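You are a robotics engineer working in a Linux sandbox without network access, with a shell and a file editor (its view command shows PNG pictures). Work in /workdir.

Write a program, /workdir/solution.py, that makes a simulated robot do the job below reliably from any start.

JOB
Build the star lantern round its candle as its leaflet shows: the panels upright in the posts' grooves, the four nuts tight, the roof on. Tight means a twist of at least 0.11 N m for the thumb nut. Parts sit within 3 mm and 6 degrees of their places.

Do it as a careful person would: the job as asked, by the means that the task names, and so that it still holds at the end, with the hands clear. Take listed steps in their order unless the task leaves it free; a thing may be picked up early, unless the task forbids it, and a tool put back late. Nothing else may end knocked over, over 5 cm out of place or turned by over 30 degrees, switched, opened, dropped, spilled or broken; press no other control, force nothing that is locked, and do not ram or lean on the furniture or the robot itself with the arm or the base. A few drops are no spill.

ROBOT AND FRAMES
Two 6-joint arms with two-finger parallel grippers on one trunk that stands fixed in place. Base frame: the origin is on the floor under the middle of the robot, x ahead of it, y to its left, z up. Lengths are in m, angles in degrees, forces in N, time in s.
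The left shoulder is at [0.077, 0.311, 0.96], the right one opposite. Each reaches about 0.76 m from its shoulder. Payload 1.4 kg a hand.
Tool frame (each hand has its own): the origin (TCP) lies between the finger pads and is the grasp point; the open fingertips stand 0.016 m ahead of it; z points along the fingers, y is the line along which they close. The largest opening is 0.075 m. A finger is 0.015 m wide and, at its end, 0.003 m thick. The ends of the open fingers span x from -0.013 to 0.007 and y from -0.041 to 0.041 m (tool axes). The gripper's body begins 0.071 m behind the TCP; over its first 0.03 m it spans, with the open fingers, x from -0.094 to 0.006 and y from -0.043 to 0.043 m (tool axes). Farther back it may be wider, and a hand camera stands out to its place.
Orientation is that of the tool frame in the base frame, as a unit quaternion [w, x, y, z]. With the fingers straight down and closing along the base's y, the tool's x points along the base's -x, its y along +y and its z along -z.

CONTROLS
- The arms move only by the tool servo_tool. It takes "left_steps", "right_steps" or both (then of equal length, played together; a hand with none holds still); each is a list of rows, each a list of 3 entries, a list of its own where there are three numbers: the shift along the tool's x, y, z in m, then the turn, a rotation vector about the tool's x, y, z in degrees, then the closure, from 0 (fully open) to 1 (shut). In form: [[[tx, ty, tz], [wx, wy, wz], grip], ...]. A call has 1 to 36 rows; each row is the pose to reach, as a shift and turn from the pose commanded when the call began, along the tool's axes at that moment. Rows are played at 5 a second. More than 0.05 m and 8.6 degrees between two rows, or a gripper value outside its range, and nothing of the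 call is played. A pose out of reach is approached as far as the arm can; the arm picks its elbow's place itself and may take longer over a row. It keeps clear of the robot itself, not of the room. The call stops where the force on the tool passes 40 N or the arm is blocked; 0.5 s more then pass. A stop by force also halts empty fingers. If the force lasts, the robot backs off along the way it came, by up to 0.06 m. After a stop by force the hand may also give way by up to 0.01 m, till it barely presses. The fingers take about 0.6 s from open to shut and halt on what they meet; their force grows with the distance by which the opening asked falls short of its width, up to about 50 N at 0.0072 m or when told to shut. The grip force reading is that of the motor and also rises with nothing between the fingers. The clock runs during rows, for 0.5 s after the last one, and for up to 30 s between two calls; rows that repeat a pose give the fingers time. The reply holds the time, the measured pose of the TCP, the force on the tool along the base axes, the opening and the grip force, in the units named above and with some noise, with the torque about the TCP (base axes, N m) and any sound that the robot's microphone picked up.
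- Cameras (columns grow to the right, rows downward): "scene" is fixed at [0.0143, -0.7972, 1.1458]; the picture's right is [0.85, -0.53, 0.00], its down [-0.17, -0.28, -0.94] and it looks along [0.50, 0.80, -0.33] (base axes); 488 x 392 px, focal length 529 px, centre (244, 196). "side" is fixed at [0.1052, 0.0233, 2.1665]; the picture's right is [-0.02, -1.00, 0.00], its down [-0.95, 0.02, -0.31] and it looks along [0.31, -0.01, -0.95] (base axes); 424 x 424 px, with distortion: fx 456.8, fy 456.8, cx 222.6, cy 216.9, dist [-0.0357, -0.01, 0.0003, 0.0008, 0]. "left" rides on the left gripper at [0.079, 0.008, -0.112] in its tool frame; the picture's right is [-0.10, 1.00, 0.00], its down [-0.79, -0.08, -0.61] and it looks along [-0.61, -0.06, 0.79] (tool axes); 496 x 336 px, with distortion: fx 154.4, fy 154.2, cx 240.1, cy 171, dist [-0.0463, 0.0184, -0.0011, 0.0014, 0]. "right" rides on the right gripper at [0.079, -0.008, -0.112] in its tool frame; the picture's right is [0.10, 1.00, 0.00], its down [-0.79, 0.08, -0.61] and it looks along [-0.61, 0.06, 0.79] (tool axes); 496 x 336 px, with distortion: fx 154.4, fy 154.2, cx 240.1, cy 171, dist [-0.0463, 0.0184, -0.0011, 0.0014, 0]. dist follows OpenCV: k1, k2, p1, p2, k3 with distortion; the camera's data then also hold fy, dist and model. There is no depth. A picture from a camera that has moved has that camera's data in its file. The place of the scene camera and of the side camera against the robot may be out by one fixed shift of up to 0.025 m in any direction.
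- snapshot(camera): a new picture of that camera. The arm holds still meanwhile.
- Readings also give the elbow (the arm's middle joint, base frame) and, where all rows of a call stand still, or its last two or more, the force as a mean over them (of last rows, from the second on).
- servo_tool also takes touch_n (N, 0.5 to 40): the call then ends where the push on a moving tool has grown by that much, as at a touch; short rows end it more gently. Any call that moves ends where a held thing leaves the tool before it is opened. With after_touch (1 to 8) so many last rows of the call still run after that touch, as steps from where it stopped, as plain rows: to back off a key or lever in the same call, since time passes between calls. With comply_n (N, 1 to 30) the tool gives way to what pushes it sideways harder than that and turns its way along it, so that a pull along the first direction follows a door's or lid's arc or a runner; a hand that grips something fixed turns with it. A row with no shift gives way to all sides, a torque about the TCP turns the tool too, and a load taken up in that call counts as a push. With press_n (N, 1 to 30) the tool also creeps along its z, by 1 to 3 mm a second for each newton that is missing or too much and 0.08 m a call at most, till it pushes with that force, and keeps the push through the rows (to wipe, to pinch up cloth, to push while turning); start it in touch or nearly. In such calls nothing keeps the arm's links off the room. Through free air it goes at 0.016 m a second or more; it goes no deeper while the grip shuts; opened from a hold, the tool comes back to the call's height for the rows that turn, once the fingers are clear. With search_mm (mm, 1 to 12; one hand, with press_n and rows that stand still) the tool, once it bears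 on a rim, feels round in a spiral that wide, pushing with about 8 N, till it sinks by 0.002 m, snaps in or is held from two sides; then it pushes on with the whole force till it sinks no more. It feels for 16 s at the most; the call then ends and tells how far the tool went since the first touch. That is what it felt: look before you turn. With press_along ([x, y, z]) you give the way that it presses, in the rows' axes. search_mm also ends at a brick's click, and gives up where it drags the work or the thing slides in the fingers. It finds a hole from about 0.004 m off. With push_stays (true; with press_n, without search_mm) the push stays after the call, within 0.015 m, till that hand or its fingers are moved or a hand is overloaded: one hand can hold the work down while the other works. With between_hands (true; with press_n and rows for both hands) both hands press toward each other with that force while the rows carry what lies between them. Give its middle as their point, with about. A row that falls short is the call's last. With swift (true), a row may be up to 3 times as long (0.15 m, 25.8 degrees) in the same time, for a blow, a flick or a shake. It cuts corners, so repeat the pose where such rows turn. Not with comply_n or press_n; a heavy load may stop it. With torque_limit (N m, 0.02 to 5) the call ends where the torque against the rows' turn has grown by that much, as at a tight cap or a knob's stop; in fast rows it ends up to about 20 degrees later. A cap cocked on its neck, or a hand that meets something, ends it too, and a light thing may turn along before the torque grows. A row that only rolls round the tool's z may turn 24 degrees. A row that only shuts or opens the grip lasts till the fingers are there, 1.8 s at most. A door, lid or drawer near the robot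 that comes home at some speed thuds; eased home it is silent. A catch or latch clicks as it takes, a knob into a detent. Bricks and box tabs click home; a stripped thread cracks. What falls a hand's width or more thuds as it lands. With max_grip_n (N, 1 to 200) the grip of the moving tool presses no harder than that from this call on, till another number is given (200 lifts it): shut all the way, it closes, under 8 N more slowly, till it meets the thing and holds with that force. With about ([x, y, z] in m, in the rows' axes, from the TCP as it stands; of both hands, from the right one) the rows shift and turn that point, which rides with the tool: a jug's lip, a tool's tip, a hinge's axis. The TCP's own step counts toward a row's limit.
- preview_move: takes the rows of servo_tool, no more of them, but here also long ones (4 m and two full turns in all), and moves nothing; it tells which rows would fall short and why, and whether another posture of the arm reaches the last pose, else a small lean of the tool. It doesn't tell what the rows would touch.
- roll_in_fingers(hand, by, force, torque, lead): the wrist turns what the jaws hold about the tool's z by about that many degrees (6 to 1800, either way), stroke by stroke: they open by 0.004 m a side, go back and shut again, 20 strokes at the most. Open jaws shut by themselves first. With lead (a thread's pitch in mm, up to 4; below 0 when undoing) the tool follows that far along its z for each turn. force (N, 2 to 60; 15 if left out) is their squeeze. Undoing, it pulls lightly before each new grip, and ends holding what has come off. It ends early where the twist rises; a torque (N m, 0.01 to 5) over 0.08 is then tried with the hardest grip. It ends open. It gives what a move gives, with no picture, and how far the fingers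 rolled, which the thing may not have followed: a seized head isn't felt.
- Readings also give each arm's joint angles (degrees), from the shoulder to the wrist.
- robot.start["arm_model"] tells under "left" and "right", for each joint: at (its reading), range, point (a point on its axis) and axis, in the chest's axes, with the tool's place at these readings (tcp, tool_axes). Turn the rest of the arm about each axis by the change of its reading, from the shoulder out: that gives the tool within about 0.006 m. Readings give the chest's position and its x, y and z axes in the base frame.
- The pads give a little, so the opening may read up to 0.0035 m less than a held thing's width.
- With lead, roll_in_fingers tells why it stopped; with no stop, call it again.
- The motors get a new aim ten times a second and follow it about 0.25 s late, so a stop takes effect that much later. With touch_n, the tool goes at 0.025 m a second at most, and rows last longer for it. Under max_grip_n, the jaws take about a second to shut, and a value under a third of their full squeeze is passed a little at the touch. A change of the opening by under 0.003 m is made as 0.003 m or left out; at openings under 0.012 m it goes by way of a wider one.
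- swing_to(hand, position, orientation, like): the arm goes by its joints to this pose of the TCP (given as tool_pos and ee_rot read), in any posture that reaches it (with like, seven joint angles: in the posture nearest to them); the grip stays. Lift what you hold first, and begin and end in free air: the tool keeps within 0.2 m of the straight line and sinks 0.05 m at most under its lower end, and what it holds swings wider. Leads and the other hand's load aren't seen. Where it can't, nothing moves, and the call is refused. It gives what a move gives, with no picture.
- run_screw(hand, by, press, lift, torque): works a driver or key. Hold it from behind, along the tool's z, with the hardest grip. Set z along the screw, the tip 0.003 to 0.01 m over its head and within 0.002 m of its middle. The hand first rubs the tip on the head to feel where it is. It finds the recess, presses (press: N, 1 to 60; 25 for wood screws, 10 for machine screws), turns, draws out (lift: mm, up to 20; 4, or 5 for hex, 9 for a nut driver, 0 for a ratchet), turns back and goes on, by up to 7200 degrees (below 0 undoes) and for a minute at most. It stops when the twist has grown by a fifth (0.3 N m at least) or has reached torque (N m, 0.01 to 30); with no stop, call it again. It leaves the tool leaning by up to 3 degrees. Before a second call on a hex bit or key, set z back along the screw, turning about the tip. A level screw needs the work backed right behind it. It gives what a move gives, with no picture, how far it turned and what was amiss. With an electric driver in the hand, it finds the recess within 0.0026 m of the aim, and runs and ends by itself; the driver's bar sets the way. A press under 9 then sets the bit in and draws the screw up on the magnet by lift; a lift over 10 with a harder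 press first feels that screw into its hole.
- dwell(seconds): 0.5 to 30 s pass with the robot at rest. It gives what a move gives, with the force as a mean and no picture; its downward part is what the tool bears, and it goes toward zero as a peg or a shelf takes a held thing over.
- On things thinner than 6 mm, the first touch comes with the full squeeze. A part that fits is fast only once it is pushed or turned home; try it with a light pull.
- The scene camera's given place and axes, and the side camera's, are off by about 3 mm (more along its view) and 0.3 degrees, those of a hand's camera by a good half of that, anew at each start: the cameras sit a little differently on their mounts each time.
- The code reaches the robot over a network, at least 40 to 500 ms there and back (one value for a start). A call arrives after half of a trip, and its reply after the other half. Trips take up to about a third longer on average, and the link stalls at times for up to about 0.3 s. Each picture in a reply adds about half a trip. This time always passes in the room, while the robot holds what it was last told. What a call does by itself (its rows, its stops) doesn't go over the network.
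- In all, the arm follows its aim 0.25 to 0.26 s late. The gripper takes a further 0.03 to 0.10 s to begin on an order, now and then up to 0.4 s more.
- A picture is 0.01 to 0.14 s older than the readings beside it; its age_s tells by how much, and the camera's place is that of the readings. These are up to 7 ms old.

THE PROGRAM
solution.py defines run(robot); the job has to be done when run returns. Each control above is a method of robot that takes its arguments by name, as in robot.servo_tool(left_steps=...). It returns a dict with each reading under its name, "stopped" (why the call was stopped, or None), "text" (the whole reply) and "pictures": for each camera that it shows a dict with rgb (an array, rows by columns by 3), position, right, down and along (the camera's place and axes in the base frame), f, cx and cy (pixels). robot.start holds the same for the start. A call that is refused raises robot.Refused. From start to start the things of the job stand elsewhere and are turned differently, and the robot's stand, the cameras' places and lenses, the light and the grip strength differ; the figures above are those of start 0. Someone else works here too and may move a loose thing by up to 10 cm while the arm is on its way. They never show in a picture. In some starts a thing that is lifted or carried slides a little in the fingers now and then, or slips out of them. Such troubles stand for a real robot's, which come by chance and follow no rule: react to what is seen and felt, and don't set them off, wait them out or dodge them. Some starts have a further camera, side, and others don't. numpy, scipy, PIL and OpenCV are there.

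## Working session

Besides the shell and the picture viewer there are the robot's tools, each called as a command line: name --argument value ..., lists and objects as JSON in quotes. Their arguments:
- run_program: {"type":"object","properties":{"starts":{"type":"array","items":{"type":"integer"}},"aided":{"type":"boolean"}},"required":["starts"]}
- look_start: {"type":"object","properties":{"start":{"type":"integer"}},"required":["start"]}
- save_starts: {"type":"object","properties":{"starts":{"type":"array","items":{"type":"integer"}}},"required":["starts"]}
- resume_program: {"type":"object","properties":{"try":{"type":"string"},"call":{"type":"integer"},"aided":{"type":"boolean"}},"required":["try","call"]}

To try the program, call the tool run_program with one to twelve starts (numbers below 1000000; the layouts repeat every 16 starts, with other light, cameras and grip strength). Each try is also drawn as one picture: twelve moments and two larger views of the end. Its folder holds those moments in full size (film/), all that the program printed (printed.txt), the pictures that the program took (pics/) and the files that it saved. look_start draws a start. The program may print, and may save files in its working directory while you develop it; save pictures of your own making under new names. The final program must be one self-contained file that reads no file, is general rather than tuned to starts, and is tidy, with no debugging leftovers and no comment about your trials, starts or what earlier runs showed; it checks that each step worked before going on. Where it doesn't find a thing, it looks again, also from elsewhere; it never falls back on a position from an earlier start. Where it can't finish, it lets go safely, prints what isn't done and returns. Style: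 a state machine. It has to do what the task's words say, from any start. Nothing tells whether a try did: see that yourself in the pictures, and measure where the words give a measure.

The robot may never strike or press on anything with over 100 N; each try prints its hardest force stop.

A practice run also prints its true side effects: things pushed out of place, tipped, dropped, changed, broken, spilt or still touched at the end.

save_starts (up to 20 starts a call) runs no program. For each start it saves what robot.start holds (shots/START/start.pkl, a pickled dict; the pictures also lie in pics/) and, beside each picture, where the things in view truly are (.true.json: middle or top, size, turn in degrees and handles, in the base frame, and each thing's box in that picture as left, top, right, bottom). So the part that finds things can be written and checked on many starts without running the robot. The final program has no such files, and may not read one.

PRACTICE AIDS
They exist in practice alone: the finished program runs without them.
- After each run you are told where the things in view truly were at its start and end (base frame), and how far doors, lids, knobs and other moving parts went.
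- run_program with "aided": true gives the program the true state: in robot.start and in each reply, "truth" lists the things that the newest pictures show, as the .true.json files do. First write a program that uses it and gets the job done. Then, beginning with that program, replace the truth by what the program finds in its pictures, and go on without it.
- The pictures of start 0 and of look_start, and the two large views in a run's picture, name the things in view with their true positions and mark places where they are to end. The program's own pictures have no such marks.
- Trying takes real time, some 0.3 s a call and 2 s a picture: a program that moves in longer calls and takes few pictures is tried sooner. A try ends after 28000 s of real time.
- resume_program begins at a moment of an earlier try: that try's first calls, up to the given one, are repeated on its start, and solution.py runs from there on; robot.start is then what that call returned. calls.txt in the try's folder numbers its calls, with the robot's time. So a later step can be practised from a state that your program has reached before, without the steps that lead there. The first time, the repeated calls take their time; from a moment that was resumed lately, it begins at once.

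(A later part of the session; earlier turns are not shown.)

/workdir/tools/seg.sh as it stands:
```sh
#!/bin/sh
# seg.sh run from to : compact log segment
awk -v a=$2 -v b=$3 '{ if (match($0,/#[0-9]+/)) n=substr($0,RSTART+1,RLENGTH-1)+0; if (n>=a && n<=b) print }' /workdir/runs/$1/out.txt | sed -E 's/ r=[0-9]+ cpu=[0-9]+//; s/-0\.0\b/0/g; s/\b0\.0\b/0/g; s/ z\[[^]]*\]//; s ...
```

```bash
cd /workdir; cat src/h_plan.py src/i_rig.py
```

```text
# ---------------------------------------------------------------- grasps and places

def hold(point, turns, width, ahead, cost=0, slants=(0,), tilts=range(-180, 180, 6)):
    """Ways to pinch a point of a part, in mm and degrees.

    The closing line turns about the part's axis, the fingers tilt about that line and may meet
    the part at a slant. The point lies so far ahead of the TCP.
    """
    rows = []
    for turn, tilt, slant in itertools.product(turns, tilts, slants):
        held = pose(np.array(point) * MM, rot_z(turn * DEG) @ rot_y((180 - tilt) * DEG))
        back = pose((MM, 0, -ahead * MM))
        rows.append((held @ pose(R=rot_x(slant * DEG)) @ back, held @ back, width * MM,
                     cost + min((tilt / 30) ** 2, 3) + (slant / 5) ** 2, ahead * MM))
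    return rows


def shallow_hold(point, turns, width, depth, cost, tilts, lying=0):
    """Ways to pinch a flat part off the mat, with the fingertips' lowest corner so far below the point."""
    rows = []
    for tilt in tilts:
        lean = (tilt - lying * np.sign(tilt)) * DEG
        ahead = max((x + 1) * np.tan(lean) + z for x, z in ((7, 16), (-5, 16), (-13, 6))) - depth / np.cos(lean)
        rows += hold(point, turns, width, ahead, cost, tilts=(tilt,))
    return rows


class Grasps:
    """All ways to hold one kind of part: the tool's poses in the part's frame, the widths and the costs."""

    def __init__(self, *holds):
        self.taken, self.held, self.width, self.cost, self.ahead = map(np.array, zip(*sum(holds, [])))


ROUND, SQUARE = range(0, 360, 10), range(0, 360, 90)
GRASPS = {
    "base": Grasps(*(hold((x, y, 99), range(0, 360, 20), 4, 3, tilts=range(-60, 61, 10)) for x, y in rect(ROD, ROD))),
    "cup": Grasps(hold((0, 0, 13), ROUND, 39.6, 11), hold((0, 0, 8), ROUND, 39.6, 11, 1)),
    "candle": Grasps(hold((0, 0, 32), ROUND, 34, 7), hold((0, 0, 22), ROUND, 34, 7, 1)),
    "post": Grasps(hold((0, 0, 73), SQUARE, 19.8, 5), hold((0, 0, 73), SQUARE, 19.8, 10, 1),
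                   hold((0, 0, 73), SQUARE, 19.8, 13, 2)),
    "panel": Grasps(hold((0, 0, 72), (0, 180), 4, 8, slants=range(-6, 7, 3)), hold((0, 0, 73), (90, 270), 72, 12, 3),
                    shallow_hold((0, 0, 68), (90, 270), 72, 0, 8, (-63, -54, -45, 54, 63, 72), lying=90),
                    shallow_hold((0, 0, 40), (90, 270), 72, 0, 12, (-110, -90, -70, -50, 70, 90, 110, 130), lying=90)),
    "frame": Grasps(*(hold(rot_z(turn * DEG) @ [x, 42.15, 4], (turn, turn + 180), 35.7, 8, abs(x) / 8)
                      for turn in SQUARE for x in (-10, 0, 10)),
                    *(shallow_hold(rot_z(turn * DEG) @ [0, 42.15, 4], (turn, turn + 180), 35.7, 2, 4, range(-30, 31, 10))
                      for turn in SQUARE)),
    "nut": Grasps(hold((0, 0, 7), ROUND, 16.6, 11), hold((0, 0, 8), ROUND, 16.6, 13, 1),
                  hold((0, 0, 10), ROUND, 16.6, 13.5, 3), hold((0, 0, 10), ROUND, 16.6, 13.5, slants=(-20, 20), tilts=(0,))),
    "roof": Grasps(hold((0, 0, 38), ROUND, 16, 11))}

# Per kind: its foot over the base's foot when seated, how far it slides in, and the height it comes down from.
FRAME_FLOOR = SOCKET_FLOOR + POST_HEIGHT
SEATING = {kind: np.array(heights) * MM for kind, heights in {
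    "cup": (RECESS_FLOOR, PLATE - RECESS_FLOOR, 108), "candle": (RECESS_FLOOR + CUP_FLOOR, 16 - CUP_FLOOR, 106),
    "post": (SOCKET_FLOOR, ROD_TOP - SOCKET_FLOOR, 110), "panel": (PLATE, FRAME_FLOOR - PLATE, 108),
    "frame": (FRAME_FLOOR, ROD_TOP - FRAME_FLOOR, 27), "nut": (ROD_TOP - 4.7, 4.7, 15),
    "roof": (FRAME_FLOOR + FRAME_HEIGHT - 7, 7, 30)}.items()}
# How far a part that could not be stood up all the way may lean when let go, and still settle on its foot.
LEANS = {"cup": 35, "candle": 15, "nut": 25, "roof": 25}
BACK, SPARES = 0.045, (6 * MM, 3.5 * MM)


class Goal:
    """A pose for a part: on the mat, or in one of the base's numbered seats.

    The part comes down to it from the height rise, and slides into it from the height entry.
    """

    def __init__(self, carrier, local, cost=0.0, seat=None, entry=0.0, rise=0.015):
        self.carrier, self.local, self.cost, self.seat, self.entry, self.rise = carrier, local, cost, seat, entry, rise

    @property
    def T(self):
        return self.carrier.T @ self.local


class Grooves(Goal):
    """A panel's seat, which lies as the two posts stand."""

    def __init__(self, base, one, other, turn):
        entry, rise = SEATING["panel"][1:]
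        super().__init__(base, pose(-UP * entry, rot_z(turn * DEG)), 0.0, one.seat, entry, rise)
        self.one, self.other = one, other

    @property
    def T(self):
        a, b = apply(self.one.T, np.array([7, 0, POST_HEIGHT]) * MM), apply(self.other.T, np.array([0, 7, POST_HEIGHT]) * MM)
        across = unit(np.cross(UP, b - a))
        return pose((a + b) / 2, np.c_[np.cross(across, UP), across, UP]) @ self.local


def seats(world, kind):
    """The free seats for a kind, each with every turn that fits."""
    taken = [thing.seat for thing in world.parts(kind)]
    at, count, turns = {"post": ((-ROD, -ROD), 4, [0]), "nut": ((-ROD, -ROD), 4, ROUND),
                        "panel": ((0, -ROD), 4, (0, 180)), "frame": ((0, 0), 1, SQUARE),
                        "roof": ((0, 0), 1, SQUARE)}.get(kind, ((0, 0), 1, range(0, 360, 5)))
    foot, way_in = np.r_[np.array(at) * MM, SEATING[kind][0]], SEATING[kind][1:]
    if kind in ("candle", "roof"):
        under = [thing for thing in world.parts("cup" if kind == "candle" else "frame") if thing.seat == 0]
        return [Goal(thing, pose(foot - UP * SEATING[thing.kind][0], rot_z(turn * DEG)), 0.0, 0, *way_in)
                for thing in under for turn in turns]
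    if kind == "panel":
        posts = {post.seat: post for post in world.parts("post")}
        return [Grooves(world.base, posts[k], posts[(k + 1) % 4], turn) for k in range(4) if k not in taken for turn in turns]
    return [Goal(world.base, pose(R=rot_z(k * np.pi / 2)) @ pose(foot, rot_z(turn * DEG)), 0.0, k, *way_in)
            for k in range(count) if k not in taken for turn in turns]


def spot_grid(step):
    x, y = np.meshgrid(*(np.arange(-half, half + 1, step) * MM for half in MAT_HALF))
    return np.c_[x.ravel(), y.ravel(), np.zeros(x.size)]


def spans(world, spots):
    """How far points on the mat are from the left and from the right arm's upright axis."""
    return [np.linalg.norm((apply(world.mat.T, spots) - arm.shoulder[:3, 3])[:, :2], axis=1) for arm in world.arms]


def footprints(world, but):
    """The other parts with their outlines on the mat. A missing one may still be where it was last seen."""
    return [(thing, apply(inv(world.mat.T) @ thing.T if thing.known else thing.last_seen, thing.shape.wire[::3])[:, :2])
            for thing in world.things[1:] if not thing.rides(but) and (thing.known or thing.last_seen is not None)]


def work_spot(world):
    """A better place for the base, if there is one, and the small parts that lie in the way there."""
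    others = footprints(world, world.base)

    def rate(spots, R):
        left, right = spans(world, spots)
        cost = ((left - 0.375) / np.where(left > 0.375, 0.028, 0.05)) ** 2 + (np.maximum(right - 0.47, 0) / 0.045) ** 2
        rods = np.c_[rect(ROD, ROD), np.zeros(4)] * MM @ R.T
        farthest = np.max([np.min(spans(world, spots + rod), axis=0) for rod in rods], axis=0)
        cost += (np.maximum(farthest - 0.443, 0) / 0.006) ** 2
        cost[(np.abs(spots[:, :2]) + 0.06 * np.abs(R[0]).sum() > np.array(MAT_HALF) * MM + 3 * MM).any(1)] = np.inf
        fair, blocked = np.nonzero(cost < 20)[0], []
        cost[cost >= 20] = np.inf
        for thing, points in others + [(None, STANDS.wire[::3, :2])]:
            gap = np.ones(len(spots))
            gap[fair] = np.abs((points - spots[fair, None, :2]) @ R[:2, :2]).max(2).min(1) - 0.06
            if thing and thing.known and thing.kind in LEANS:
                cost += np.where(gap < 0.025, 2, np.maximum(1 - gap / 0.05, 0) * 2)
                blocked.append((thing, gap < 0.025))
            else:
                cost += np.where(gap < 0.015, 100, np.maximum(1 - gap / 0.07, 0) ** 2 * 8)
        k = cost.argmin()
        return Goal(world.mat, pose(spots[k], R), cost[k]), [thing for thing, near in blocked if near[k]]

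    here = rate(world.base.local[None, :3, 3], world.base.local[:3, :3])[0]
    best = min((rate(spot_grid(6), rot_z(yaw * DEG)) for yaw in range(-45, 45, 15)), key=lambda entry: entry[0].cost)
    return best if best[0].cost + 2.5 + 8 * world.base.plans < here.cost else (None, [])


def rests(world, thing, rest, site, arm):
    """Free places on the mat, near an arm, to put a part down at. The base is to stand at site.

    A part that lies is easiest to stand up when it lies across the arm's way.
    """
    spots, shape = spot_grid(15), thing.shape
    size = np.linalg.norm(((shape.tips - shape.centre) @ rest.T)[:, :2], axis=1).max()
    points = [points for _, points in footprints(world, thing)]
    points = np.vstack(points + [STANDS.wire[:, :2], apply(site, SHAPES["base"].skin[:, :3])[:, :2]])
    room = np.linalg.norm(points - spots[:, None, :2], axis=2).min(1) - size
    cost = (np.maximum(spans(world, spots)[world.arms.index(arm)] - 0.4, 0) / 0.05) ** 2 + np.maximum(1 - room / (0.06 if rest[2, 2] > 0.99 else 0.13), 0) ** 2 * 6
    cost += 3 * np.linalg.norm(spots - apply(inv(world.mat.T), thing.middle), axis=1)
    cost[(room < 0.018) | (np.abs(spots[:, :2]) + size + 6 * MM > np.array(MAT_HALF) * MM).any(1)] = np.inf
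    goals = []
    while len(goals) < 14 * 24 and np.isfinite(cost.min()):
        k = cost.argmin()
        T = world.dropped(thing.kind, rest, spots[k])
        outward = unit(spots[k] - apply(inv(world.mat.T), arm.shoulder[:3, 3]) * [1, 1, 0])
        for turn in range(0, 360, 15):
            local = pose(spots[k], rot_z(turn * DEG)) @ shifted(T, -spots[k])
            goals.append(Goal(world.mat, local, cost[k] + 8 * (local[:3, 2] @ outward) ** 2))
        cost[np.linalg.norm(spots - spots[k], axis=1) < 0.04] = np.inf
    return goals


class Move:
    """A plan to take a part, lift it by lift, and let it go at the height stop over a goal.

    In a lenient one the fingers may graze things, and the part may be left to slide or sink the last bit.
    """

    def __init__(self, world, arm, thing, k, goal, lenient=False):
        self.world, self.arm, self.thing, self.goal, self.lenient = world, arm, thing, goal, lenient
        grasps = GRASPS[thing.kind]
        self.taken, self.held, self.width = grasps.taken[k], grasps.held[k], grasps.width[k]
        self.pinch = np.array([-MM, 0, grasps.ahead[k]])
        racked = thing.kind == "panel" and thing.T[2, 2] > 0.9
        self.lift = 0.02 if racked else 0.015
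        self.source = Goal(world.mat, inv(world.mat.T) @ thing.T, 1.0, None, 13 * MM * racked, self.lift + 3 * MM)
        on_base = apply(inv(world.base.T) @ thing.T, thing.shape.tips)
        if thing is not world.base and (np.abs(on_base[:, :2]).max(1) < 0.062).any():
            self.lift, self.source.cost = max(self.lift, (ROD_TOP + 10) * MM - on_base[:, 2].min()), np.inf
        if (np.abs(apply(self.source.local, thing.shape.tips)[:, :2]) > np.array(MAT_HALF) * MM - 4 * MM).any():
            self.source.cost = np.inf
        self.cost, self.stop, self.opening, self.parting, self.retreat = np.inf, 0.0, None, None, None
        self.eyes, self.given_up, self.near, self.pressed, self.ceiling = [arm], [], False, False, 0.0
        self.turned, self.slack_tries = 0.0, 0

    def opened(self, spare):
        return float(np.clip(self.width + 2 * spare, 0.014, 0.075))

    def crowding(self, space, poses, opening, load=False):
        """A cost for the nearness of things along the tool's way; infinite where it would touch."""
        cost = 0
        for q in self.arm.solve(np.array(poses)):
            if np.isnan(q[0]):
                return np.inf
            bodies = self.arm.bodies(q, opening)
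            gaps = space.gaps([(self.thing.shape, bodies[0][1] @ inv(self.held))] if load else bodies, 0.007)
            if gaps.min() < (-1 if load or self.lenient else 0.9) * MM:
                return np.inf
            cost += (np.maximum(1 - gaps / 0.007, 0) ** 2).sum()
        return 3 * cost / len(poses)

    def rate_taking(self, space, without):
        """Chooses the opening. The second space lacks the part itself."""
        T = self.thing.T @ self.taken
        way = [shifted(T, -T[:3, 2] * back) for back in np.linspace(0, BACK, 4)]
        cost, self.opening = min((self.crowding(space, way, self.opened(spare)) + k, self.opened(spare))
                                 for k, spare in enumerate(SPARES))
        return cost if np.isinf(cost) else cost + self.crowding(without, [shifted(T, UP * self.lift)], self.width)

    def stops(self):
        """The heights over the goal to let go at, best first. Fingers on a panel's edges have to stay over the rods."""
        if self.goal.seat is None:
            return [0.0, 5 * MM, 10 * MM][:1 + 2 * (self.lenient and not self.goal.entry)]
        if self.thing.kind != "panel":
            return [0.0]
        fingertips = apply(self.held, corners((-5 * MM, 0, 0.016), (7 * MM, 0, 0.016)))
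        over_rods = min((ROD_TOP + 3 - PLATE) * MM - fingertips[:, 2].min(), self.goal.entry - 0.02)
        return [over_rods] if self.width > 0.05 else [0.0, over_rods][:1 + self.lenient]

    def rate_placing(self, without):
        """Chooses where and how to let go."""
        self.parting = self.opened(3 * MM)
        for rank, self.stop in enumerate(self.stops()):
            cost = self.rate_letting_go(without)
            if np.isfinite(cost):
                return cost + 3 * rank
        return np.inf

    def rate_letting_go(self, without):
        """Chooses how to leave."""
        kind, seated, rise = self.thing.kind, self.goal.seat is not None, self.goal.rise
        T = shifted(self.goal.T @ self.held, UP * self.stop)
        way = [shifted(T, UP * high) for high in np.linspace(0, rise - self.stop, int(rise / 0.016) + 2)]
        cost = self.crowding(without, way, self.width)
        if not seated and np.isfinite(cost):
            cost += self.crowding(without, way[-1:], self.width, load=True)
        if np.isinf(cost):
            return cost
        placed = Space(self.world, self.arm, [self.thing], alone=True, more=[(self.thing.shape, self.goal.T)])
        far = 0.1 if kind in ("cup", "candle") and seated else 0.04
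        ways = [-T[:3, 2] * far, UP * far]
        costs = [self.crowding(placed, [shifted(T, d * part) for part in np.linspace(0, 1, 6)], self.parting) for d in ways]
        self.retreat = ways[int(np.argmin(costs))]
        return cost + min(costs)


def effort(arm, poses, high):
    """A cost for the postures at the tool's poses, by so much higher and drawn back; NaN out of reach."""
    raised, backed = poses.copy(), poses.copy()
    raised[..., 2, 3] += high
    backed[..., :3, 3] -= BACK * poses[..., :3, 2]
    cost = strain(arm.solve(np.array([poses, raised, backed]))).max(0)
    return np.where(poses[..., 2, 2] < -0.2, cost + 1.5 * (1 + poses[..., 2, 2]), np.nan)


def plan_move(world, thing, goals, lenient):
    """The cheapest Move by which either arm takes a part to one of the goals, or None."""
    grasps, options, lift = GRASPS[thing.kind], [], Move(world, None, thing, 0, None).lift
    ends, extras = np.array([goal.T for goal in goals]), np.array([goal.cost for goal in goals])
    for arm in world.arms:
        first = grasps.cost + effort(arm, thing.T @ grasps.taken, lift)
        for R in thing.shunned:
            first += 3 * (np.einsum("nij,ij->n", thing.T[:3, :3] @ grasps.taken[:, :3, :3], R) > 2.85)
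        for k in np.argsort(first)[:min(np.isfinite(first).sum(), 400)]:
            total = first[k] + effort(arm, ends @ grasps.held[k], goals[0].rise) + extras
            options += [(total[j], arm, k, j) for j in np.nonzero(np.isfinite(total))[0]]
    spaces = {arm: (Space(world, arm, alone=True), Space(world, arm, [thing], alone=True)) for arm in world.arms}
    least, best, takings, placings = np.inf, None, {}, {}
    for cost, arm, k, j in sorted(options, key=lambda option: option[0]):
        if cost + 1 > least or len(takings) + len(placings) > (300 if best else 2500):
            break
        if (arm, k) not in takings:
            move = Move(world, arm, thing, k, goals[j], lenient)
            takings[arm, k] = move.rate_taking(*spaces[arm]), move.opening
        if np.isinf(takings[arm, k][0]):
            continue
        place = arm, (ends[j] @ grasps.held[k] / MM).round().astype(int).tobytes(), grasps.width[k]
        if place not in placings:
            placings[place] = Move(world, arm, thing, k, goals[j], lenient).rate_placing(spaces[arm][1])
        if cost + takings[arm, k][0] + placings[place] < least:
            least, best = cost + takings[arm, k][0] + placings[place], Move(world, arm, thing, k, goals[j], lenient)
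            best.cost, best.opening = least, takings[arm, k][1]
    if best:
        best.rate_placing(spaces[best.arm][1])
    return best


def plan_placing(move, goals):
    """Gives a move the cheapest of the goals that suits how its part is held now. Tells whether there is one."""
    arm, former, move.held = move.arm, move.goal, inv(move.thing.local)
    space, now = Space(move.world, arm, [move.thing], alone=True), arm.tool()
    costs = np.array([goal.cost + effort(arm, goal.T @ move.held, goal.rise)
                      + norm(offset(now, goal.T @ move.held) * [9, 9, 0, 1, 1, 1]) for goal in goals])
    for move.lenient, k in itertools.product((False, True), np.argsort(costs)[:min(np.isfinite(costs).sum(), 200)]):
        move.goal = goals[k]
        if np.isfinite(move.rate_placing(space)):
            return True
    move.goal = former
    return False


def plan_press(world, thing, point, depth):
    """An arm, and its tool's pose, whose shut fingers touch a point of a part and can push it down; or None."""
    options = []
    for arm, tilt, roll in itertools.product(world.arms, (0, 12, 24), range(-90, 91, 30)):
        heading = np.arctan2(*(point - arm.shoulder[:3, 3])[1::-1])
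        T = tool_pose(point, heading, tilt * DEG, roll * DEG) @ pose((-MM, 0, -0.016))
        qs = arm.solve(np.array([shifted(T, UP * high) for high in (-depth, 0, 0.03)]))
        if not np.isnan(qs).any():
            options.append((strain(qs).max() + tilt / 10, arm, T, qs))
    for _, arm, T, qs in sorted(options, key=lambda option: option[0]):
        space = Space(world, arm, [thing], alone=True)
        if all(space.gaps(arm.bodies(q, 0), 3 * MM).min() > 2 * MM for q in qs):
            return arm, T
    return None


# ---------------------------------------------------------------- moving and looking

# A fading shake of the joints frees them of their friction, so that they come to rest on their aim.
SHAKE = np.array([0.5, 0.6, -0.6, 0.5, 0.3, 0.45]) * DEG
FADE = np.r_[np.linspace(1.4, 0.3, 14), 0]
FULL, GENTLE, UPRIGHT, STILL = np.array([[1] * 6, [0.55, 0.8, 0.8, 0.8, 0.7, 0.8], [0, 0.8, 0.8, 0.8, 0, 0], [0] * 6])
LASTING = np.array([0, 1, 1, 1, 1, 1])


class Stopped(Trouble):
    """The robot ended a motion before its last row."""


class FellShort(Trouble):
    """The arm could not take a pose."""


class Rig:
    """The robot's controls, in terms of true poses. It keeps the world up to date."""

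    def __init__(self, robot, world):
        self.robot, self.world = robot, world

    def note(self, reply):
        for arm in self.world.arms:
            arm.read(reply)
        return reply

    def play(self, arm, qs, **options):
        """Commands the postures one by one, allowing for the droop under a load."""
        for first in range(0, len(qs), 36):
            aims = [link_frames(arm.shoulder, q + arm.droop)[-1] for q in qs[first:first + 36]]
            steps = [inv(arm.aim) @ T for T in aims]
            rows = [[D[:3, 3].tolist(), (rot_log(D[:3, :3]) / DEG).tolist(), arm.closure] for D in steps]
            reply = self.note(self.robot.servo_tool(**{arm.name + "_steps": rows}, **options))
            arm.aim = aims[-1]
            if reply["stopped"] or any("reach" in key for key in reply):
                arm.aim, arm.adrift = read_pose(reply, arm.name), True
                raise Stopped(reply["stopped"]) if reply["stopped"] else FellShort(f"the {arm.name} arm fell short")
            if arm.width and not arm.holds:
                raise Trouble(f"the {arm.name} hand is empty")
        return reply

    def steady(self, arm):
        """After a stop, the pose that the arm is told to keep is not known exactly. This sets it anew."""
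        if arm.adrift:
            x, y, z, w = Rotation.from_matrix(arm.aim[:3, :3]).as_quat()
            with contextlib.suppress(self.robot.Refused):
                reply = self.robot.swing_to(hand=arm.name, position=arm.aim[:3, 3].tolist(),
                                            orientation=[w, x, y, z], like=list(arm.joints))
                arm.adrift = bool(self.note(reply)["stopped"])

    @staticmethod
    def commanded(arm):
        return joint_angles(arm.shoulder, arm.aim) - arm.droop

    def aimed(self, arm):
        """The true pose that the tool is told to take."""
        return arm.tool(self.commanded(arm) + arm.errors[PLAY] * LASTING)

    @staticmethod
    def posture(arm, T):
        q = joint_angles(nudged(arm.shoulder, arm.errors[SHOULDER]), T, arm.errors[LINKS])
        if np.isnan(q).any():
            raise Trouble("out of reach")
        return q - arm.bends(q) - arm.errors[PLAY] * LASTING

    @staticmethod
    def glide(arm, a, b):
        """Postures from one to another that start and end softly."""
        poses = [link_frames(arm.shoulder, q)[-1] for q in np.linspace(a, b, 9)]
        steps = np.array([offset(A, B) for A, B in zip(poses, poses[1:])])
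        longest = max(np.linalg.norm(steps[:, :3], axis=1).max() / 0.045, np.linalg.norm(steps[:, 3:], axis=1).max() / 0.14)
        u = np.linspace(0, 1, int(12 * longest * (1.3 if arm.width else 1)) + 3)[1:, None]
        return list(a + u * u * (3 - 2 * u) * (b - a))

    def travel(self, arm, q, margin=MARGIN):
        """Takes a free way to a posture, and tells whether there was one."""
        self.steady(arm)
        if swept(q, self.commanded(arm)) < MM:
            return True
        way = Space(self.world, arm).route(arm.q, q, margin)
        if way is not None:
            self.world.moved(arm)
            self.play(arm, [row for a, b in zip([self.commanded(arm)] + way, way) for row in self.glide(arm, a, b) + [b]])
        return way is not None

    def line(self, arm, T, shake=STILL, step=5 * MM, fade=True, **options):
        """Goes straight to a pose, shaking the joints by the given shares on the way and at its end."""
        now = self.aimed(arm)
        d = offset(now, T)
        count = int(max(norm(d[:3]), 0.1 * norm(d[3:])) / step) + 1
        qs = [self.posture(arm, nudged(now, d * k / count)) for k in range(1, count + 1)]
        sizes = np.r_[np.ones(max(count - 4, 0)), FADE] if fade and shake.any() else np.r_[np.ones(count), 0]
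        qs += qs[-1:] * (len(sizes) - count)
        self.world.moved(arm, np.exp(-swept(qs[-1], arm.q) / 0.15) * np.r_[0.95 * (shake is UPRIGHT), [0.97] * 5])
        self.play(arm, qs + np.outer(sizes * (-1) ** np.arange(len(sizes)), shake * SHAKE), **options)

    def withdraw(self, arm, way):
        """Moves the tool by a shift, or by as much of it as is in reach."""
        for share in (1, 0.7, 0.4, 0.2):
            T = shifted(arm.tool(), share * way)
            if not np.isnan(arm.solve(T)[0]):
                return self.line(arm, T, GENTLE, 6 * MM, fade=False)

    def stir(self, arm, T, radius, depth):
        """Comes to a pose where a part bears on a rim, feels round in circles and twists, and goes on down by depth."""
        now, k = self.aimed(arm), np.arange(1, 29)
        size = np.interp(k, (1, 5, 13, 21, 28), (0, 0.5, 1, 1, 0))[:, None]
        circles = size * radius * np.c_[np.cos(k * 0.9), np.sin(k * 0.9), np.zeros((len(k), 3)), 22 * np.sin(k * 0.62)]
        bearing = np.interp(k, (0, 4, 20, 25), (0, 0.5 * MM, min(4 * MM, depth), 0))
        way = np.minimum(k / 4, 1)[:, None] * offset(now, T) + circles
        way[:, :3] += np.outer(bearing, arm.downward()) - np.outer(np.interp(k, (20, 25), (0, depth)), UP)
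        self.world.moved(arm, 0.97 * LASTING)
        shake = 0.8 * np.minimum(2 * size, 1) * (-1) ** k[:, None] * GENTLE * SHAKE
        self.play(arm, [self.posture(arm, nudged(now, d)) for d in way] + shake)

    def turn(self, arm, path, start, end, step, **options):
        """Follows a path of poses, given by an angle, with a soft start and end."""
        u = np.linspace(0, 1, int(1.5 * abs(end - start) / step) + 3)[1:]
        qs = [self.posture(arm, path(angle)) for angle in start + u * u * (3 - 2 * u) * (end - start)]
        sizes = np.r_[np.ones(len(qs) - 1), 0.7, 0.45, 0.25, 0]
        self.world.moved(arm)
        self.play(arm, qs + qs[-1:] * 3 + np.outer(sizes * (-1) ** np.arange(len(sizes)), GENTLE * SHAKE),
                  swift=True, **options)

    def twist(self, arm, T):
        """Eases the tool to a pose, and tells the torque about the upright that then bears on it."""
        q = self.posture(arm, T)
        self.world.moved(arm, 0.97 * LASTING)
        reply = self.play(arm, q + np.outer([-0.6, 0.5, -0.4, 0.3, -0.2, 0, 0, 0, 0], GENTLE * SHAKE))
        return reply[arm.name + "_moment"][2]

    def weigh(self, arm, shake, trust):
        """Takes a share of what the joints fall short after a shake in free air as their droop."""
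        droop = arm.droop + trust * (self.commanded(arm) - arm.q) * (shake > 0)
        arm.droop = np.clip(droop, -1.8 * DEG, 1.8 * DEG)

    def fingers(self, arm, opening):
        arm.closure, arm.width = 1 - opening / 0.075, 0.0
        self.play(arm, [self.commanded(arm)])

    def grip(self, arm, force):
        arm.closure, arm.width = 1.0, 0.0
        self.play(arm, [self.commanded(arm)] * 2, max_grip_n=force)
        arm.width = max(arm.opening, 0.1 * MM)

    def snap(self, arm):
        return self.world.view(self.robot.snapshot(camera=arm.name)["pictures"][arm.name], arm)

    def look(self, *arms):
        views = [self.snap(arm) for arm in arms]
        self.world.observe(views)
        return views
```

```bash
cd /workdir; cat exp/r3.py exp/dev.py exp/tap.py exp/pk.py; cat tools/sg.sh tools/calls.py tools/rs.py tools/ed.py
```

```text
def run(robot):
    robot,job,state=begin(robot);t0=_time.time();drive(robot,job,state,lambda j,s:_time.time()-t0>10800)


import os as _os, traceback as _tb
_sc=np.array([1e3]*3+[57.3]*3)
_KIND={'lantern base':'base','candle cup':'cup','battery candle':'candle','grooved post':'post','star panel':'panel','top frame':'frame','lantern roof':'roof','thumb nut':'nut'}
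_J=[None];_merit=merit
_START=int(_os.getcwd().split('start')[-1].split('_')[0].split('/')[0]) if 'start' in _os.getcwd() else -1
_pr=print
def print(*a):
    import sys
    e=sys.exc_info()[1]
    _pr(*a,*(['CRASH',_tb.format_exc()[-900:]] if e is not None and not isinstance(e,Trouble) else []))
def _f(a,d=1): return '['+' '.join(f'{x:.{d}f}' for x in np.ravel(a))+']'
def _wrap(cls,name,after):
    f=getattr(cls,name)
    def g(self,*a,**k):
        r=f(self,*a,**k);after(self,r,*a,**k);return r
    setattr(cls,name,g)
_poses=open('poses.pkl','wb')
def _true(robot,t):
    L=[x for x in robot.last.get('truth') or [] if _KIND.get(x['name'])==t.kind]
    if not L: return ''
    x=min(L,key=lambda x:norm(x['centre']-t.middle))
    return f' T:{t.kind}{_f(np.array(x["centre"])*1e3,0)} yaw{x["yaw"]} tilt{x["tilt"]} z{x["foot_top_z"]}' if norm(x['centre']-t.middle)<.04 else f' T:{t.kind}?'
def _looked(rig,views,*arms):
    j=_J[0];t=j.thing;w=j.world;o=f'   look#{rig.robot.n} {"".join(a.name[0] for a in arms)}'
    if t is not None and t.known:
        m=j.move
        if m and m.thing is t and m.goal.carrier.known:
            if t.carrier is m.arm: o+=' goal'+_f(offset(m.goal.T,t.T)*_sc)+' in'+_f(offset(inv(m.held),t.local)*_sc)+f' gap{m.arm.opening*1e3:.1f}'
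            elif j.state=='take': o+=' grasp'+_f(offset(np.eye(4),inv(t.T@m.taken)@m.arm.tool())*_sc)
            else: o+=' goal'+_f(offset(m.goal.T,t.T)*_sc)
        o+=' m'+_f(_merit(views,t.shape,t.T,w.screens(t))[1:],2)+(f' v{_f(t.votes)}' if t.kind=='post' and j.state in('take','align') else '')+_true(rig.robot,t)
        if j.state in('screw','tighten') and w.base.known: o+=f' base{_f(w.base.T[:2,3]*1e3)} {np.degrees(yaw_of(w.base.T)):.1f}'
    print(o)
    for k,v in enumerate(views):
        _pickle.dump((rig.robot.n-len(views)+k+1,v.arm.name,v.T,[(x.kind,x.T) for x in w.things if x.known],[(a.frames(),a.opening) for a in w.arms],j.state,w.things.index(t) if t else None,[x.known for x in w.things]),_poses);_poses.flush()
_wrap(Rig,'look',_looked)
def drive(robot,job,state,until=lambda j,s:False):
    _J[0]=job;t0=_time.time();last=None
    while state and not until(job,state):
        job.state=state
        if state in('choose','take','carry','align','insert','release','tighten','mount','recover'):
            job.calls=robot.n;save((job,state),f's{robot.n:04d}.pkl')
        t=job.thing;o=f'#{robot.n} t={robot.last["t"]:.0f} r={_time.time()-t0:.0f} cpu={_time.process_time():.0f} {state} {t.kind if t else ""}';last=state
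        if state=='take':
            m=job.move;P=t.T@m.taken;Q=m.goal.T@m.held
            o+=f' {m.arm.name} seat={m.goal.seat} at{_f(t.middle*1e3,0)} tilt{np.degrees(tilt_of(t.T)):.0f} yaw{np.degrees(yaw_of(t.local)):.0f} tool {np.degrees(np.arccos(min(-P[2,2],1))):.0f}/{np.degrees(np.arccos(min(-Q[2,2],1))):.0f} slant{np.degrees(norm(offset(m.taken,m.held)[3:])):.0f} open{m.opening*1e3:.0f} stop{m.stop*1e3:.0f} c{m.cost:.0f}{"L"*m.lenient}'
        if state in('screw','tighten'): o+=f' {job.move.arm.name} turned{np.degrees(job.move.turned):.0f}'
        if state=='plan' and t.kind=='post': o+=' v'+_f(t.votes)
        if state=='carry': o+=f' seat={job.move.goal.seat}'
        print(o)
        try: state=job.step(state)
        except Exception: print('CRASH',_tb.format_exc()[-1200:]);break
    job.calls=robot.n;save((job,state),f's{robot.n:04d}.pkl');print('end',robot.n,state)
def begin(robot):
    robot=Tap(robot)
    if robot.start['t']<0.01: return robot,Job(robot),'orient'
    run,call=open('/workdir/resume.txt').read().split()
    job,state=restore(f'/workdir/runs/{run}/s{int(call):04d}.pkl',robot);robot.n=int(call);open('first.txt','w').write(call)
    return robot,job,state
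def _moved(rig,r,arm,T,*a,**k):
    j=_J[0]
    if j.state in('insert','lift') and j.move.thing.carrier is arm: print(f'   move#{rig.robot.n} {_f([x*1e3 if np.ndim(x)==0 else x[0] for x in a[:1]])} {_f(offset(j.move.goal.T,j.move.thing.T)[:3]*1e3)} aim{_f(offset(rig.aimed(arm),arm.tool())[:3]*1e3)} F{_f(rig.robot.last[arm.name+"_contact_force"],0)}')
_wrap(Rig,'line',_moved);_wrap(Rig,'stir',_moved)
def _say(rig,tag,arm):
    r=rig.robot.last;lag=offset(arm.aim,read_pose(r,arm.name))*_sc
    print(f'     {tag}#{rig.robot.n} stop={r["stopped"]} M{_f(r[arm.name+"_moment"],2)} F{_f(r[arm.name+"_contact_force"],0)} roll{np.degrees(arm.q[5]):.1f} lag{_f(lag)} gap{arm.opening*1e3:.1f}')
_wrap(Rig,'twist',lambda rig,r,arm,T:_say(rig,'twist',arm))
_oh=Job.open_hand
def _open_hand(job,opening):
    if job.state=='screw': _say(job.rig,'turn',job.move.arm)
    _oh(job,opening)
Job.open_hand=_open_hand
_fo=World.follow
def _follow(w,thing,views,dev):
    A=thing.T@pose(thing.shape.centre);r=_fo(w,thing,views,dev);d=offset(A,thing.T@pose(thing.shape.centre))*_sc
    if norm(d)>1e-6 or (dev is not SLIDE and r.edges<.3): print(f'   follow {thing.kind} {_f(d)} m{_f(r,2)}')
    return r
World.follow=_follow


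import pickle as _pickle, builtins as _b, time as _time
class Tap:
    def __init__(s,robot):
        s._r=robot; s.start=robot.start; s.Refused=robot.Refused; s._f=open('log.pkl','wb'); s.n=0
        _pickle.dump(dict(robot.start),s._f); s.last=dict(robot.start); s.truth=robot.start.get('truth')
    def __getattr__(s,name):
        def f(**k):
            r=getattr(s._r,name)(**k); s.n+=1; s.last.update(r)
            _pickle.dump((name,k,dict(r)),s._f); s._f.flush(); return r
        return f
_out=open('out.txt','w')
def print(*a): _b.print(*a,file=_out,flush=True)
np.set_printoptions(precision=3,suppress=True,linewidth=170)


import pickle as _pickle, io as _io
class _P(_pickle.Pickler):
    def persistent_id(s,o):
        g=globals()
        if isinstance(o,type) and g.get(o.__name__) is o and not o.__module__.startswith(('scipy','numpy')): return ('c',o.__name__)
        if isinstance(o,Shape):
            for k,v in SHAPES.items():
                if v is o: return ('s',k)
            for k,v in g.items():
                if v is o: return ('c',k)
        if type(o).__name__=='Tap': return ('r',0)
    def reducer_override(s,o):
        if type(o).__name__=='View':
            return (type(o).__new__,(type(o),),{k:v for k,v in o.__dict__.items() if k not in('image','chances','screens')}) if 0 else (_view,({k:v for k,v in o.__dict__.items() if k not in('image','chances','screens')},))
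        return NotImplemented
class _view:
    def __new__(c,d):
        v=View.__new__(View);v.__dict__.update(d);v.image=v.rgb.astype(np.float32);c=log_colours(v.rgb);v.chances=tone_chances(c-mat_colour(c));v.screens=[];return v
class _U(_pickle.Unpickler):
    robot=None
    def persistent_load(s,p): return {'c':lambda:globals()[p[1]],'s':lambda:SHAPES[p[1]],'r':lambda:s.robot}[p[0]]()
def save(o,f): _P(open(f,'wb'),4).dump(o)
def restore(f,robot=None):
    u=_U(open(f,'rb'));u.robot=robot;return u.load()
#!/bin/sh
# sg.sh run from to [width]: like seg.sh, terser, with the true foot height
awk -v a=$2 -v b=$3 '{ if (match($0,/#[0-9]+/)) n=substr($0,RSTART+1,RLENGTH-1)+0; if (n>=a && n<=b) print }' /workdir/runs/$1/out.txt | grep -vE "^#.* (choose|plan|inspect|recover|lift|release|check|insert|align|carry) " | sed -E 's/ r=[0-9]+ cpu=[0-9]+//; s/-0\.0\b/0/g; s/\b0\.0\b/0/g; s/ z\[0\.([0-9]+),[^]]*\]/ z\1/; s/\.0 tilt/ t/; s/T:[a-z]+\[([0-9-]+ [0-9-]+) [0-9]+\] yaw/T\1 y/; s/^ +//; s/look#/L/; s/move#/M/; s/ gap[0-9.]+//; s/m\[0?\.?([0-9.]+) 0?\.?([0-9.]+) [0-9.]+\]/m\1,\2/; s/goal\[/g[/; s/setback in /!/' | cut -c1-${4:-130}
# calls.py run from to : compact per-call readings
import pickle,sys,os,numpy as np
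d=f'/workdir/runs/{sys.argv[1]}';a,b=int(sys.argv[2]),int(sys.argv[3]);f=open(d+'/log.pkl','rb');pickle.load(f)
n=int(open(d+'/first.txt').read()) if os.path.exists(d+'/first.txt') else 0
kinds=sys.argv[4:] 
while n<b:
    try: name,k,r=pickle.load(f)
    except Exception: break
    n+=1
    if n<a: continue
    o=f'{n} t={r.get("t",0):.1f} {name[:5]}'
    for h in('left','right'):
        if h+'_steps' in k or k.get('hand')==h:
            o+=f' {h[0]} n{len(k.get(h+"_steps",[]))} p{np.round(np.array(r[h+"_tool_pos"])*1e3,1).tolist()} gap{r[h+"_finger_gap"]*1e3:.1f} g{r[h+"_grip_force"]} F{r[h+"_contact_force"]}'
    if name=='snapshot': o+=' '+k['camera'][0]
    o+=''.join(f' {x}={k[x]}' for x in k if x not in('left_steps','right_steps','camera','position','orientation','like','hand'))
    if r.get('stopped'): o+=' STOP '+r['stopped'][:60]
    o+=''.join(f' {x}:{r[x]}' for x in r if 'sound' in x or 'heard' in x or 'reach' in x)
    for t in r.get('truth') or []:
        if any(x in t['name'] for x in kinds): o+=f' |{np.round(np.array(t["centre"])*1e3,1).tolist()} y{t["yaw"]} t{t["tilt"]}'
    print(o)
exec(open('/workdir/tools/p1.py').read().split("def do(")[0])
def rs(run,n):
    job,state=restore(f'/workdir/runs/{run}/s{n:04d}.pkl')
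    for a in job.world.arms: a.__dict__.setdefault('mat_colours',[])
    for t in job.world.things:
        if t.move: t.move.__dict__.setdefault('lenient',False)
    return job,state
def sub(f,*pairs):
    import glob
    f=glob.glob(f"/workdir/src/{f}_*.py")[0] if len(f)==1 else f
    s=open(f).read()
    for a,b in pairs:
        assert s.count(a)==1,(f,a,s.count(a))
        s=s.replace(a,b)
    open(f,"w").write(s)
def cut(f,a,b,new):
    import glob
    f=glob.glob(f"/workdir/src/{f}_*.py")[0] if len(f)==1 else f
    s=open(f).read();i=s.index(a);j=s.index(b,i) if b else len(s)
    open(f,"w").write(s[:i]+new+s[j:])
```

```bash
cd /workdir; tools/sg.sh 017_start71 440 600 | cut -c1-220
```

```text
L440 l grasp[-0.2 -0.7 -1.1 0.2 0 0] m20,77 T518 355 y-91 t3 z753
M442 [] [122.8 228.7 7.2] aim[-1.0 -0.2 -4.0] F[-1 -0 -0]
M443 [0] [123.9 228.4 6.5] aim[-0.4 -0.4 -0.6] F[1 0 0]
L444 l g[124.6 227.7 6.6 1.4 0.6 105.6] in[1.1 -0.4 0.4 0.3 0.4 0] m40,92 T516 354 y-91 t1 z772
DROP ('panel', 1, 0.55) [477 219 891]
!carry: the left hand is empty
#451 t=999 search panel
L453 l
L455 l
L457 l
L459 l m68,83 T451 255 y-152 t104 z749
L461 l m66,81 T451 255 y-152 t104 z749
#461 t=1025 take panel left seat=0 at[457 249 761] tilt76 yaw29 tool 10/66 slant0 open75 stop37 c9
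L464 l grasp[0.6 2.5 -49.0 -0.3 -0.7 -0.8] m60,78 T451 255 y-152 t104 z749
L466 l grasp[-0.2 -0.1 -18.3 0 -0.2 -0.1] m58,78 T451 255 y-152 t104 z749
L468 l grasp[-0.3 -0.2 0.1 0 -0.3 0.2] m53,80 T451 255 y-152 t104 z749
M471 [] [9.7 217.7 -0.8] aim[-1.6 0.6 -4.7] F[0 -1 -2]
M472 [0] [11.3 216.7 -1.5] aim[-0.4 -0.4 -0.9] F[3 -1 -1]
L473 l g[12.3 218.1 -0.9 51.0 59.6 -39.0] in[1.1 1.0 -6.0 -0.1 0.8 0.7] m64,78 T450 255 y-153 t104 z763
L478 lr g[-3.0 0.6 106.0 0.2 0.1 -0.2] in[-0.3 -0.1 1.1 0.2 -0.5 0] m75,78 T421 73 y-107 t180 z872
L481 lr g[-1.2 0.5 86.3 0.4 0.2 -0.2] in[-0.3 -0.1 1.0 0.2 -0.5 0] m72,77 T423 72 y-107 t179 z853
L484 lr g[-1.0 -0.4 86.6 0.1 0.1 -0.3] in[-0.3 -0.1 1.0 0.2 -0.5 0] m72,77 T422 72 y-107 t180 z853
L487 lr g[0.7 0.5 87.8 -0.1 -0.2 0.1] in[-0.3 -0.2 1.0 0.2 -0.5 0] m70,77 T424 73 y-106 t180 z854
L490 lr g[0.3 -0.6 87.6 0 0 0.1] in[-0.3 -0.2 1.0 0.2 -0.5 0] m71,77 T424 72 y-106 t180 z854
M491 [0] [3.9 -1.8 80.4] aim[2.6 -0.7 6.3] F[-2 1 1]
L493 lr g[1.3 -1.9 81.1 -0.4 0.7 0.2] in[0.6 -0.2 -1.1 0.2 1.2 0] m68,77 T425 71 y-106 t179 z847
M494 [] [0.8 -0.8 82.8] aim[1.3 -0.6 -1.2] F[2 -1 -0]
M495 [1.0] [4.8 -1.3 81.4] aim[3.2 -0.4 7.2] F[-0 0 2]
L497 lr g[4.5 -1.8 81.7 -0.6 -1.0 0.2] in[0.6 -0.2 -1.3 0.3 1.3 0] m70,77 T427 71 y-106 t179 z848
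M498 [] [-0.7 1.5 81.6] aim[-0.2 1.3 -3.0] F[0 -0 -3]
M499 [1.6] [3.6 -0.7 81.5] aim2.3,1 F[-1 -0 2]
L501 lr g[3.2 -1.2 81.8 -0.5 -0.8 0.5] in[0.6 -0.2 -1.5 0.3 1.5 0] m68,77 T426 71 y-106 t179 z848
M502 [] [-1.0 1.7 82.9] aim[-0.9 1.6 -1.8] F[-0 -1 -2]
M503 [2.4] [4.1 -2.3 81.5] aim[2.5 -1.4 7.3] F[0 -1 1]
L505 lr g[4.4 -2.6 81.7 -0.5 -1.2 0.2] in[0.6 -0.2 -1.4 0.3 1.5 0] m71,77 T427 70 y-106 t179 z848
!insert: the panel does not go in
L507 l g[3.7 -1.9 104.6 -0.5 -0.6 0.2] in[0.7 -0.2 -1.9 0.3 2.1 0] m77,78 T427 71 y-106 t179 z871
#508 t=1122 redirect panel
L512 lr g[-0.4 1.6 104.4 0.1 -0.1 0.2] in[-0.1 0 0.5 -0.1 -0.5 0] m71,78 T423 74 y-106 t180 z871
L515 lr g[-0.5 1.1 86.7 0.1 0.1 0.1] in[-0.1 0 0.6 -0.1 -0.5 0] m69,78 T423 73 y-106 t180 z853
L518 lr g[-0.6 -0.4 87.1 0 0.1 -0.1] in[-0.1 0 0.5 -0.2 -0.5 -0.1] m73,78 T423 72 y-106 t180 z854
L521 lr g[0.8 -0.5 87.9 -0.1 -0.1 0] in[-0.1 0 0.5 -0.2 -0.5 -0.1] m73,78 T424 72 y-106 t180 z854
L524 lr g[0.4 -0.2 87.0 -0.1 -0.1 0] in[-0.1 -0.1 0.5 -0.2 -0.5 -0.1] m72,78 T424 72 y-106 t180 z854
M525 [0] [4.5 -3.6 81.3] aim[3.2 -2.4 7.1] F[2 -2 1]
L527 lr g[4.1 -3.4 81.8 -0.7 -0.8 0.2] in[0.1 0 -0.1 -0.2 -0.2 -0.1] m70,78 T427 69 y-106 t179 z848
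M528 [] [0 0.7 81.6] aim[0.5 0.4 -3.1] F[1 -1 -1]
M529 [1.0] [4.6 -1.8 81.1] aim[2.9 -1.1 6.9] F[0 -1 2]
L531 lr g[4.6 -2.1 81.5 -0.5 -1.4 0.3] in[0.1 0 -0.1 -0.2 -0.2 -0.1] m70,78 T427 70 y-106 t178 z848
M532 [] [-0.3 2.0 82.3] aim[-0.5 1.5 -2.2] F[-0 1 -2]
M533 [1.6] [3.0 -3.5 81.1] aim[1.7 -2.4 6.9] F[0 -1 1]
L535 lr g[2.2 -3.8 81.0 -0.7 -0.5 0.2] in[0.7 0 -0.8 -0.2 0.3 -0.1] m53,78 T425 69 y-106 t179 z847
M536 [] [-0.2 -0.6 81.3] aim[-0.2 -0.4 -2.6] F[0 1 -2]
M537 [2.4] [3.0 -3.4 80.6] aim[1.8 -2.1 6.4] F[-1 1 0]
L539 lr g[2.1 -2.5 80.9 -0.7 0 0.4] in[1.1 -0.1 -2.1 -0.2 1.2 -0.1] m60,77 T426 70 y-106 t179 z847
!insert: the panel does not go in
L541 l g[0.4 -1.9 103.6 -0.2 1.7 -0.1] in[1.4 -0.1 -4.0 -0.2 2.9 -0.1] m74,78 T425 70 y-106 t178 z87
#542 t=1182 redirect panel
L546 lr g[1.6 0.6 106.7 0 0.2 0.7] in[0 0 0.2 0 -0.2 0] m76,78 T425 73 y-106 t180 z873
L549 lr g[1.0 -0.3 87.7 0 0 -0.1] in[-0.1 0 0.2 0 -0.1 0] m72,78 T425 72 y-107 t180 z854
L552 lr g[0.5 0.8 86.5 0.1 0.1 0.1] in[0 0 0.2 0 -0.1 0] m71,78 T424 73 y-107 t180 z853
L555 lr g[0.3 1.1 87.1 0.1 -0.1 0.2] in[0 -0.1 0.2 0 -0.1 0] m71,78 T424 73 y-106 t180 z854
L558 lr g[-0.7 0.1 86.3 0.2 0.1 -0.1] in[0 -0.1 0.2 0 -0.1 0] m74,78 T423 72 y-107 t180 z853
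M559 [0] [3.6 -2.5 81.4] aim[2.0 -1.4 7.2] F[-2 2 1]
L561 lr g[3.5 -2.8 81.7 -0.8 -1.2 0] in[-0.1 0 0.3 0 -0.1 0] m68,77 T426 70 y-107 t178 z848
M562 [] [-1.8 1.1 81.9] aim[-1.6 0.7 -2.7] F[1 0 -2]
M563 [1.0] [-0.3 -0.5 75.0] aim[-0.3 -0.4 1.0] F[-0 -0 -1]
L565 lr g[-0.6 -0.8 75.2 0.2 0.3 -0.3] in[0 0 -0.1 0 0.3 0] m70,77 T423 71 y-107 t180 z842
M566 [0.6] [0.6 -1.2 40.0] aim[0.4 -0.8 2.1] F[0 3 -3]
L568 lr g[1.2 0 39.5 -0.3 -0.5 0.3] in[-0.2 0 0.3 -0.1 -0.2 0] m53,79 T424 72 y-106 t180 z806
L573 lr
L575 l m28,75 T560 354 y-91 t4 z753
L578 l m38,77 T560 354 y-91 t4 z753
#578 t=1244 take panel left seat=1 at[568 346 794] tilt1 yaw91 tool 7/6 slant6 open16 stop0 c2
L581 l grasp[3.0 -1.0 -46.9 -0.3 0 -0.8] m21,78 T560 354 y-91 t4 z753
follow panel [0.8 0.9 0 0 0.1 -0.9] m[17.68 0.38 0.78 419.11]
L583 l grasp[-0.1 -0.5 -0.8 -0.2 -0.1 -0.1] m40,83 T560 354 y-91 t4 z753
M585 [] [164.9 228.6 5.2] aim[-1.8 0.8 -5.4] F[-0 -0 -1]
M586 [0] [165.9 228.4 4.8] aim[-0.8 0.5 -1.6] F[3 -0 0]
L587 l g[165.3 226.1 4.9 1.2 -3.3 -74.4] in[-2.0 0.1 0.8 -0.1 -1.4 0] m35,78 T555 354 y-91 t4 z771
L591 lr g[0.5 1.4 107.2 -0.1 0.8 -0.1] in[-1.5 0.1 1.3 -0.1 -0.5 -0.1] m66,71 T396 126 y-16 t1 z873
L594 lr g[0.7 0.8 87.7 -0.1 -0.2 0.2] in[-1.5 0.1 1.3 -0.1 -0.5 -0.2] m65,72 T396 125 y-16 t0 z854
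L597 lr g[-0.6 0.5 87.6 0 -0.1 0.1] in[-1.5 0.1 1.4 -0.1 -0.5 -0.2] m65,72 T394 125 y-16 t0 z854
L600 lr g[0.4 0 86.8 -0.1 -0.1 0.1] in[-1.5 0.2 1.4 -0.1 -0.6 -0.2] m63,72 T395 124 y-16 t0 z853
```

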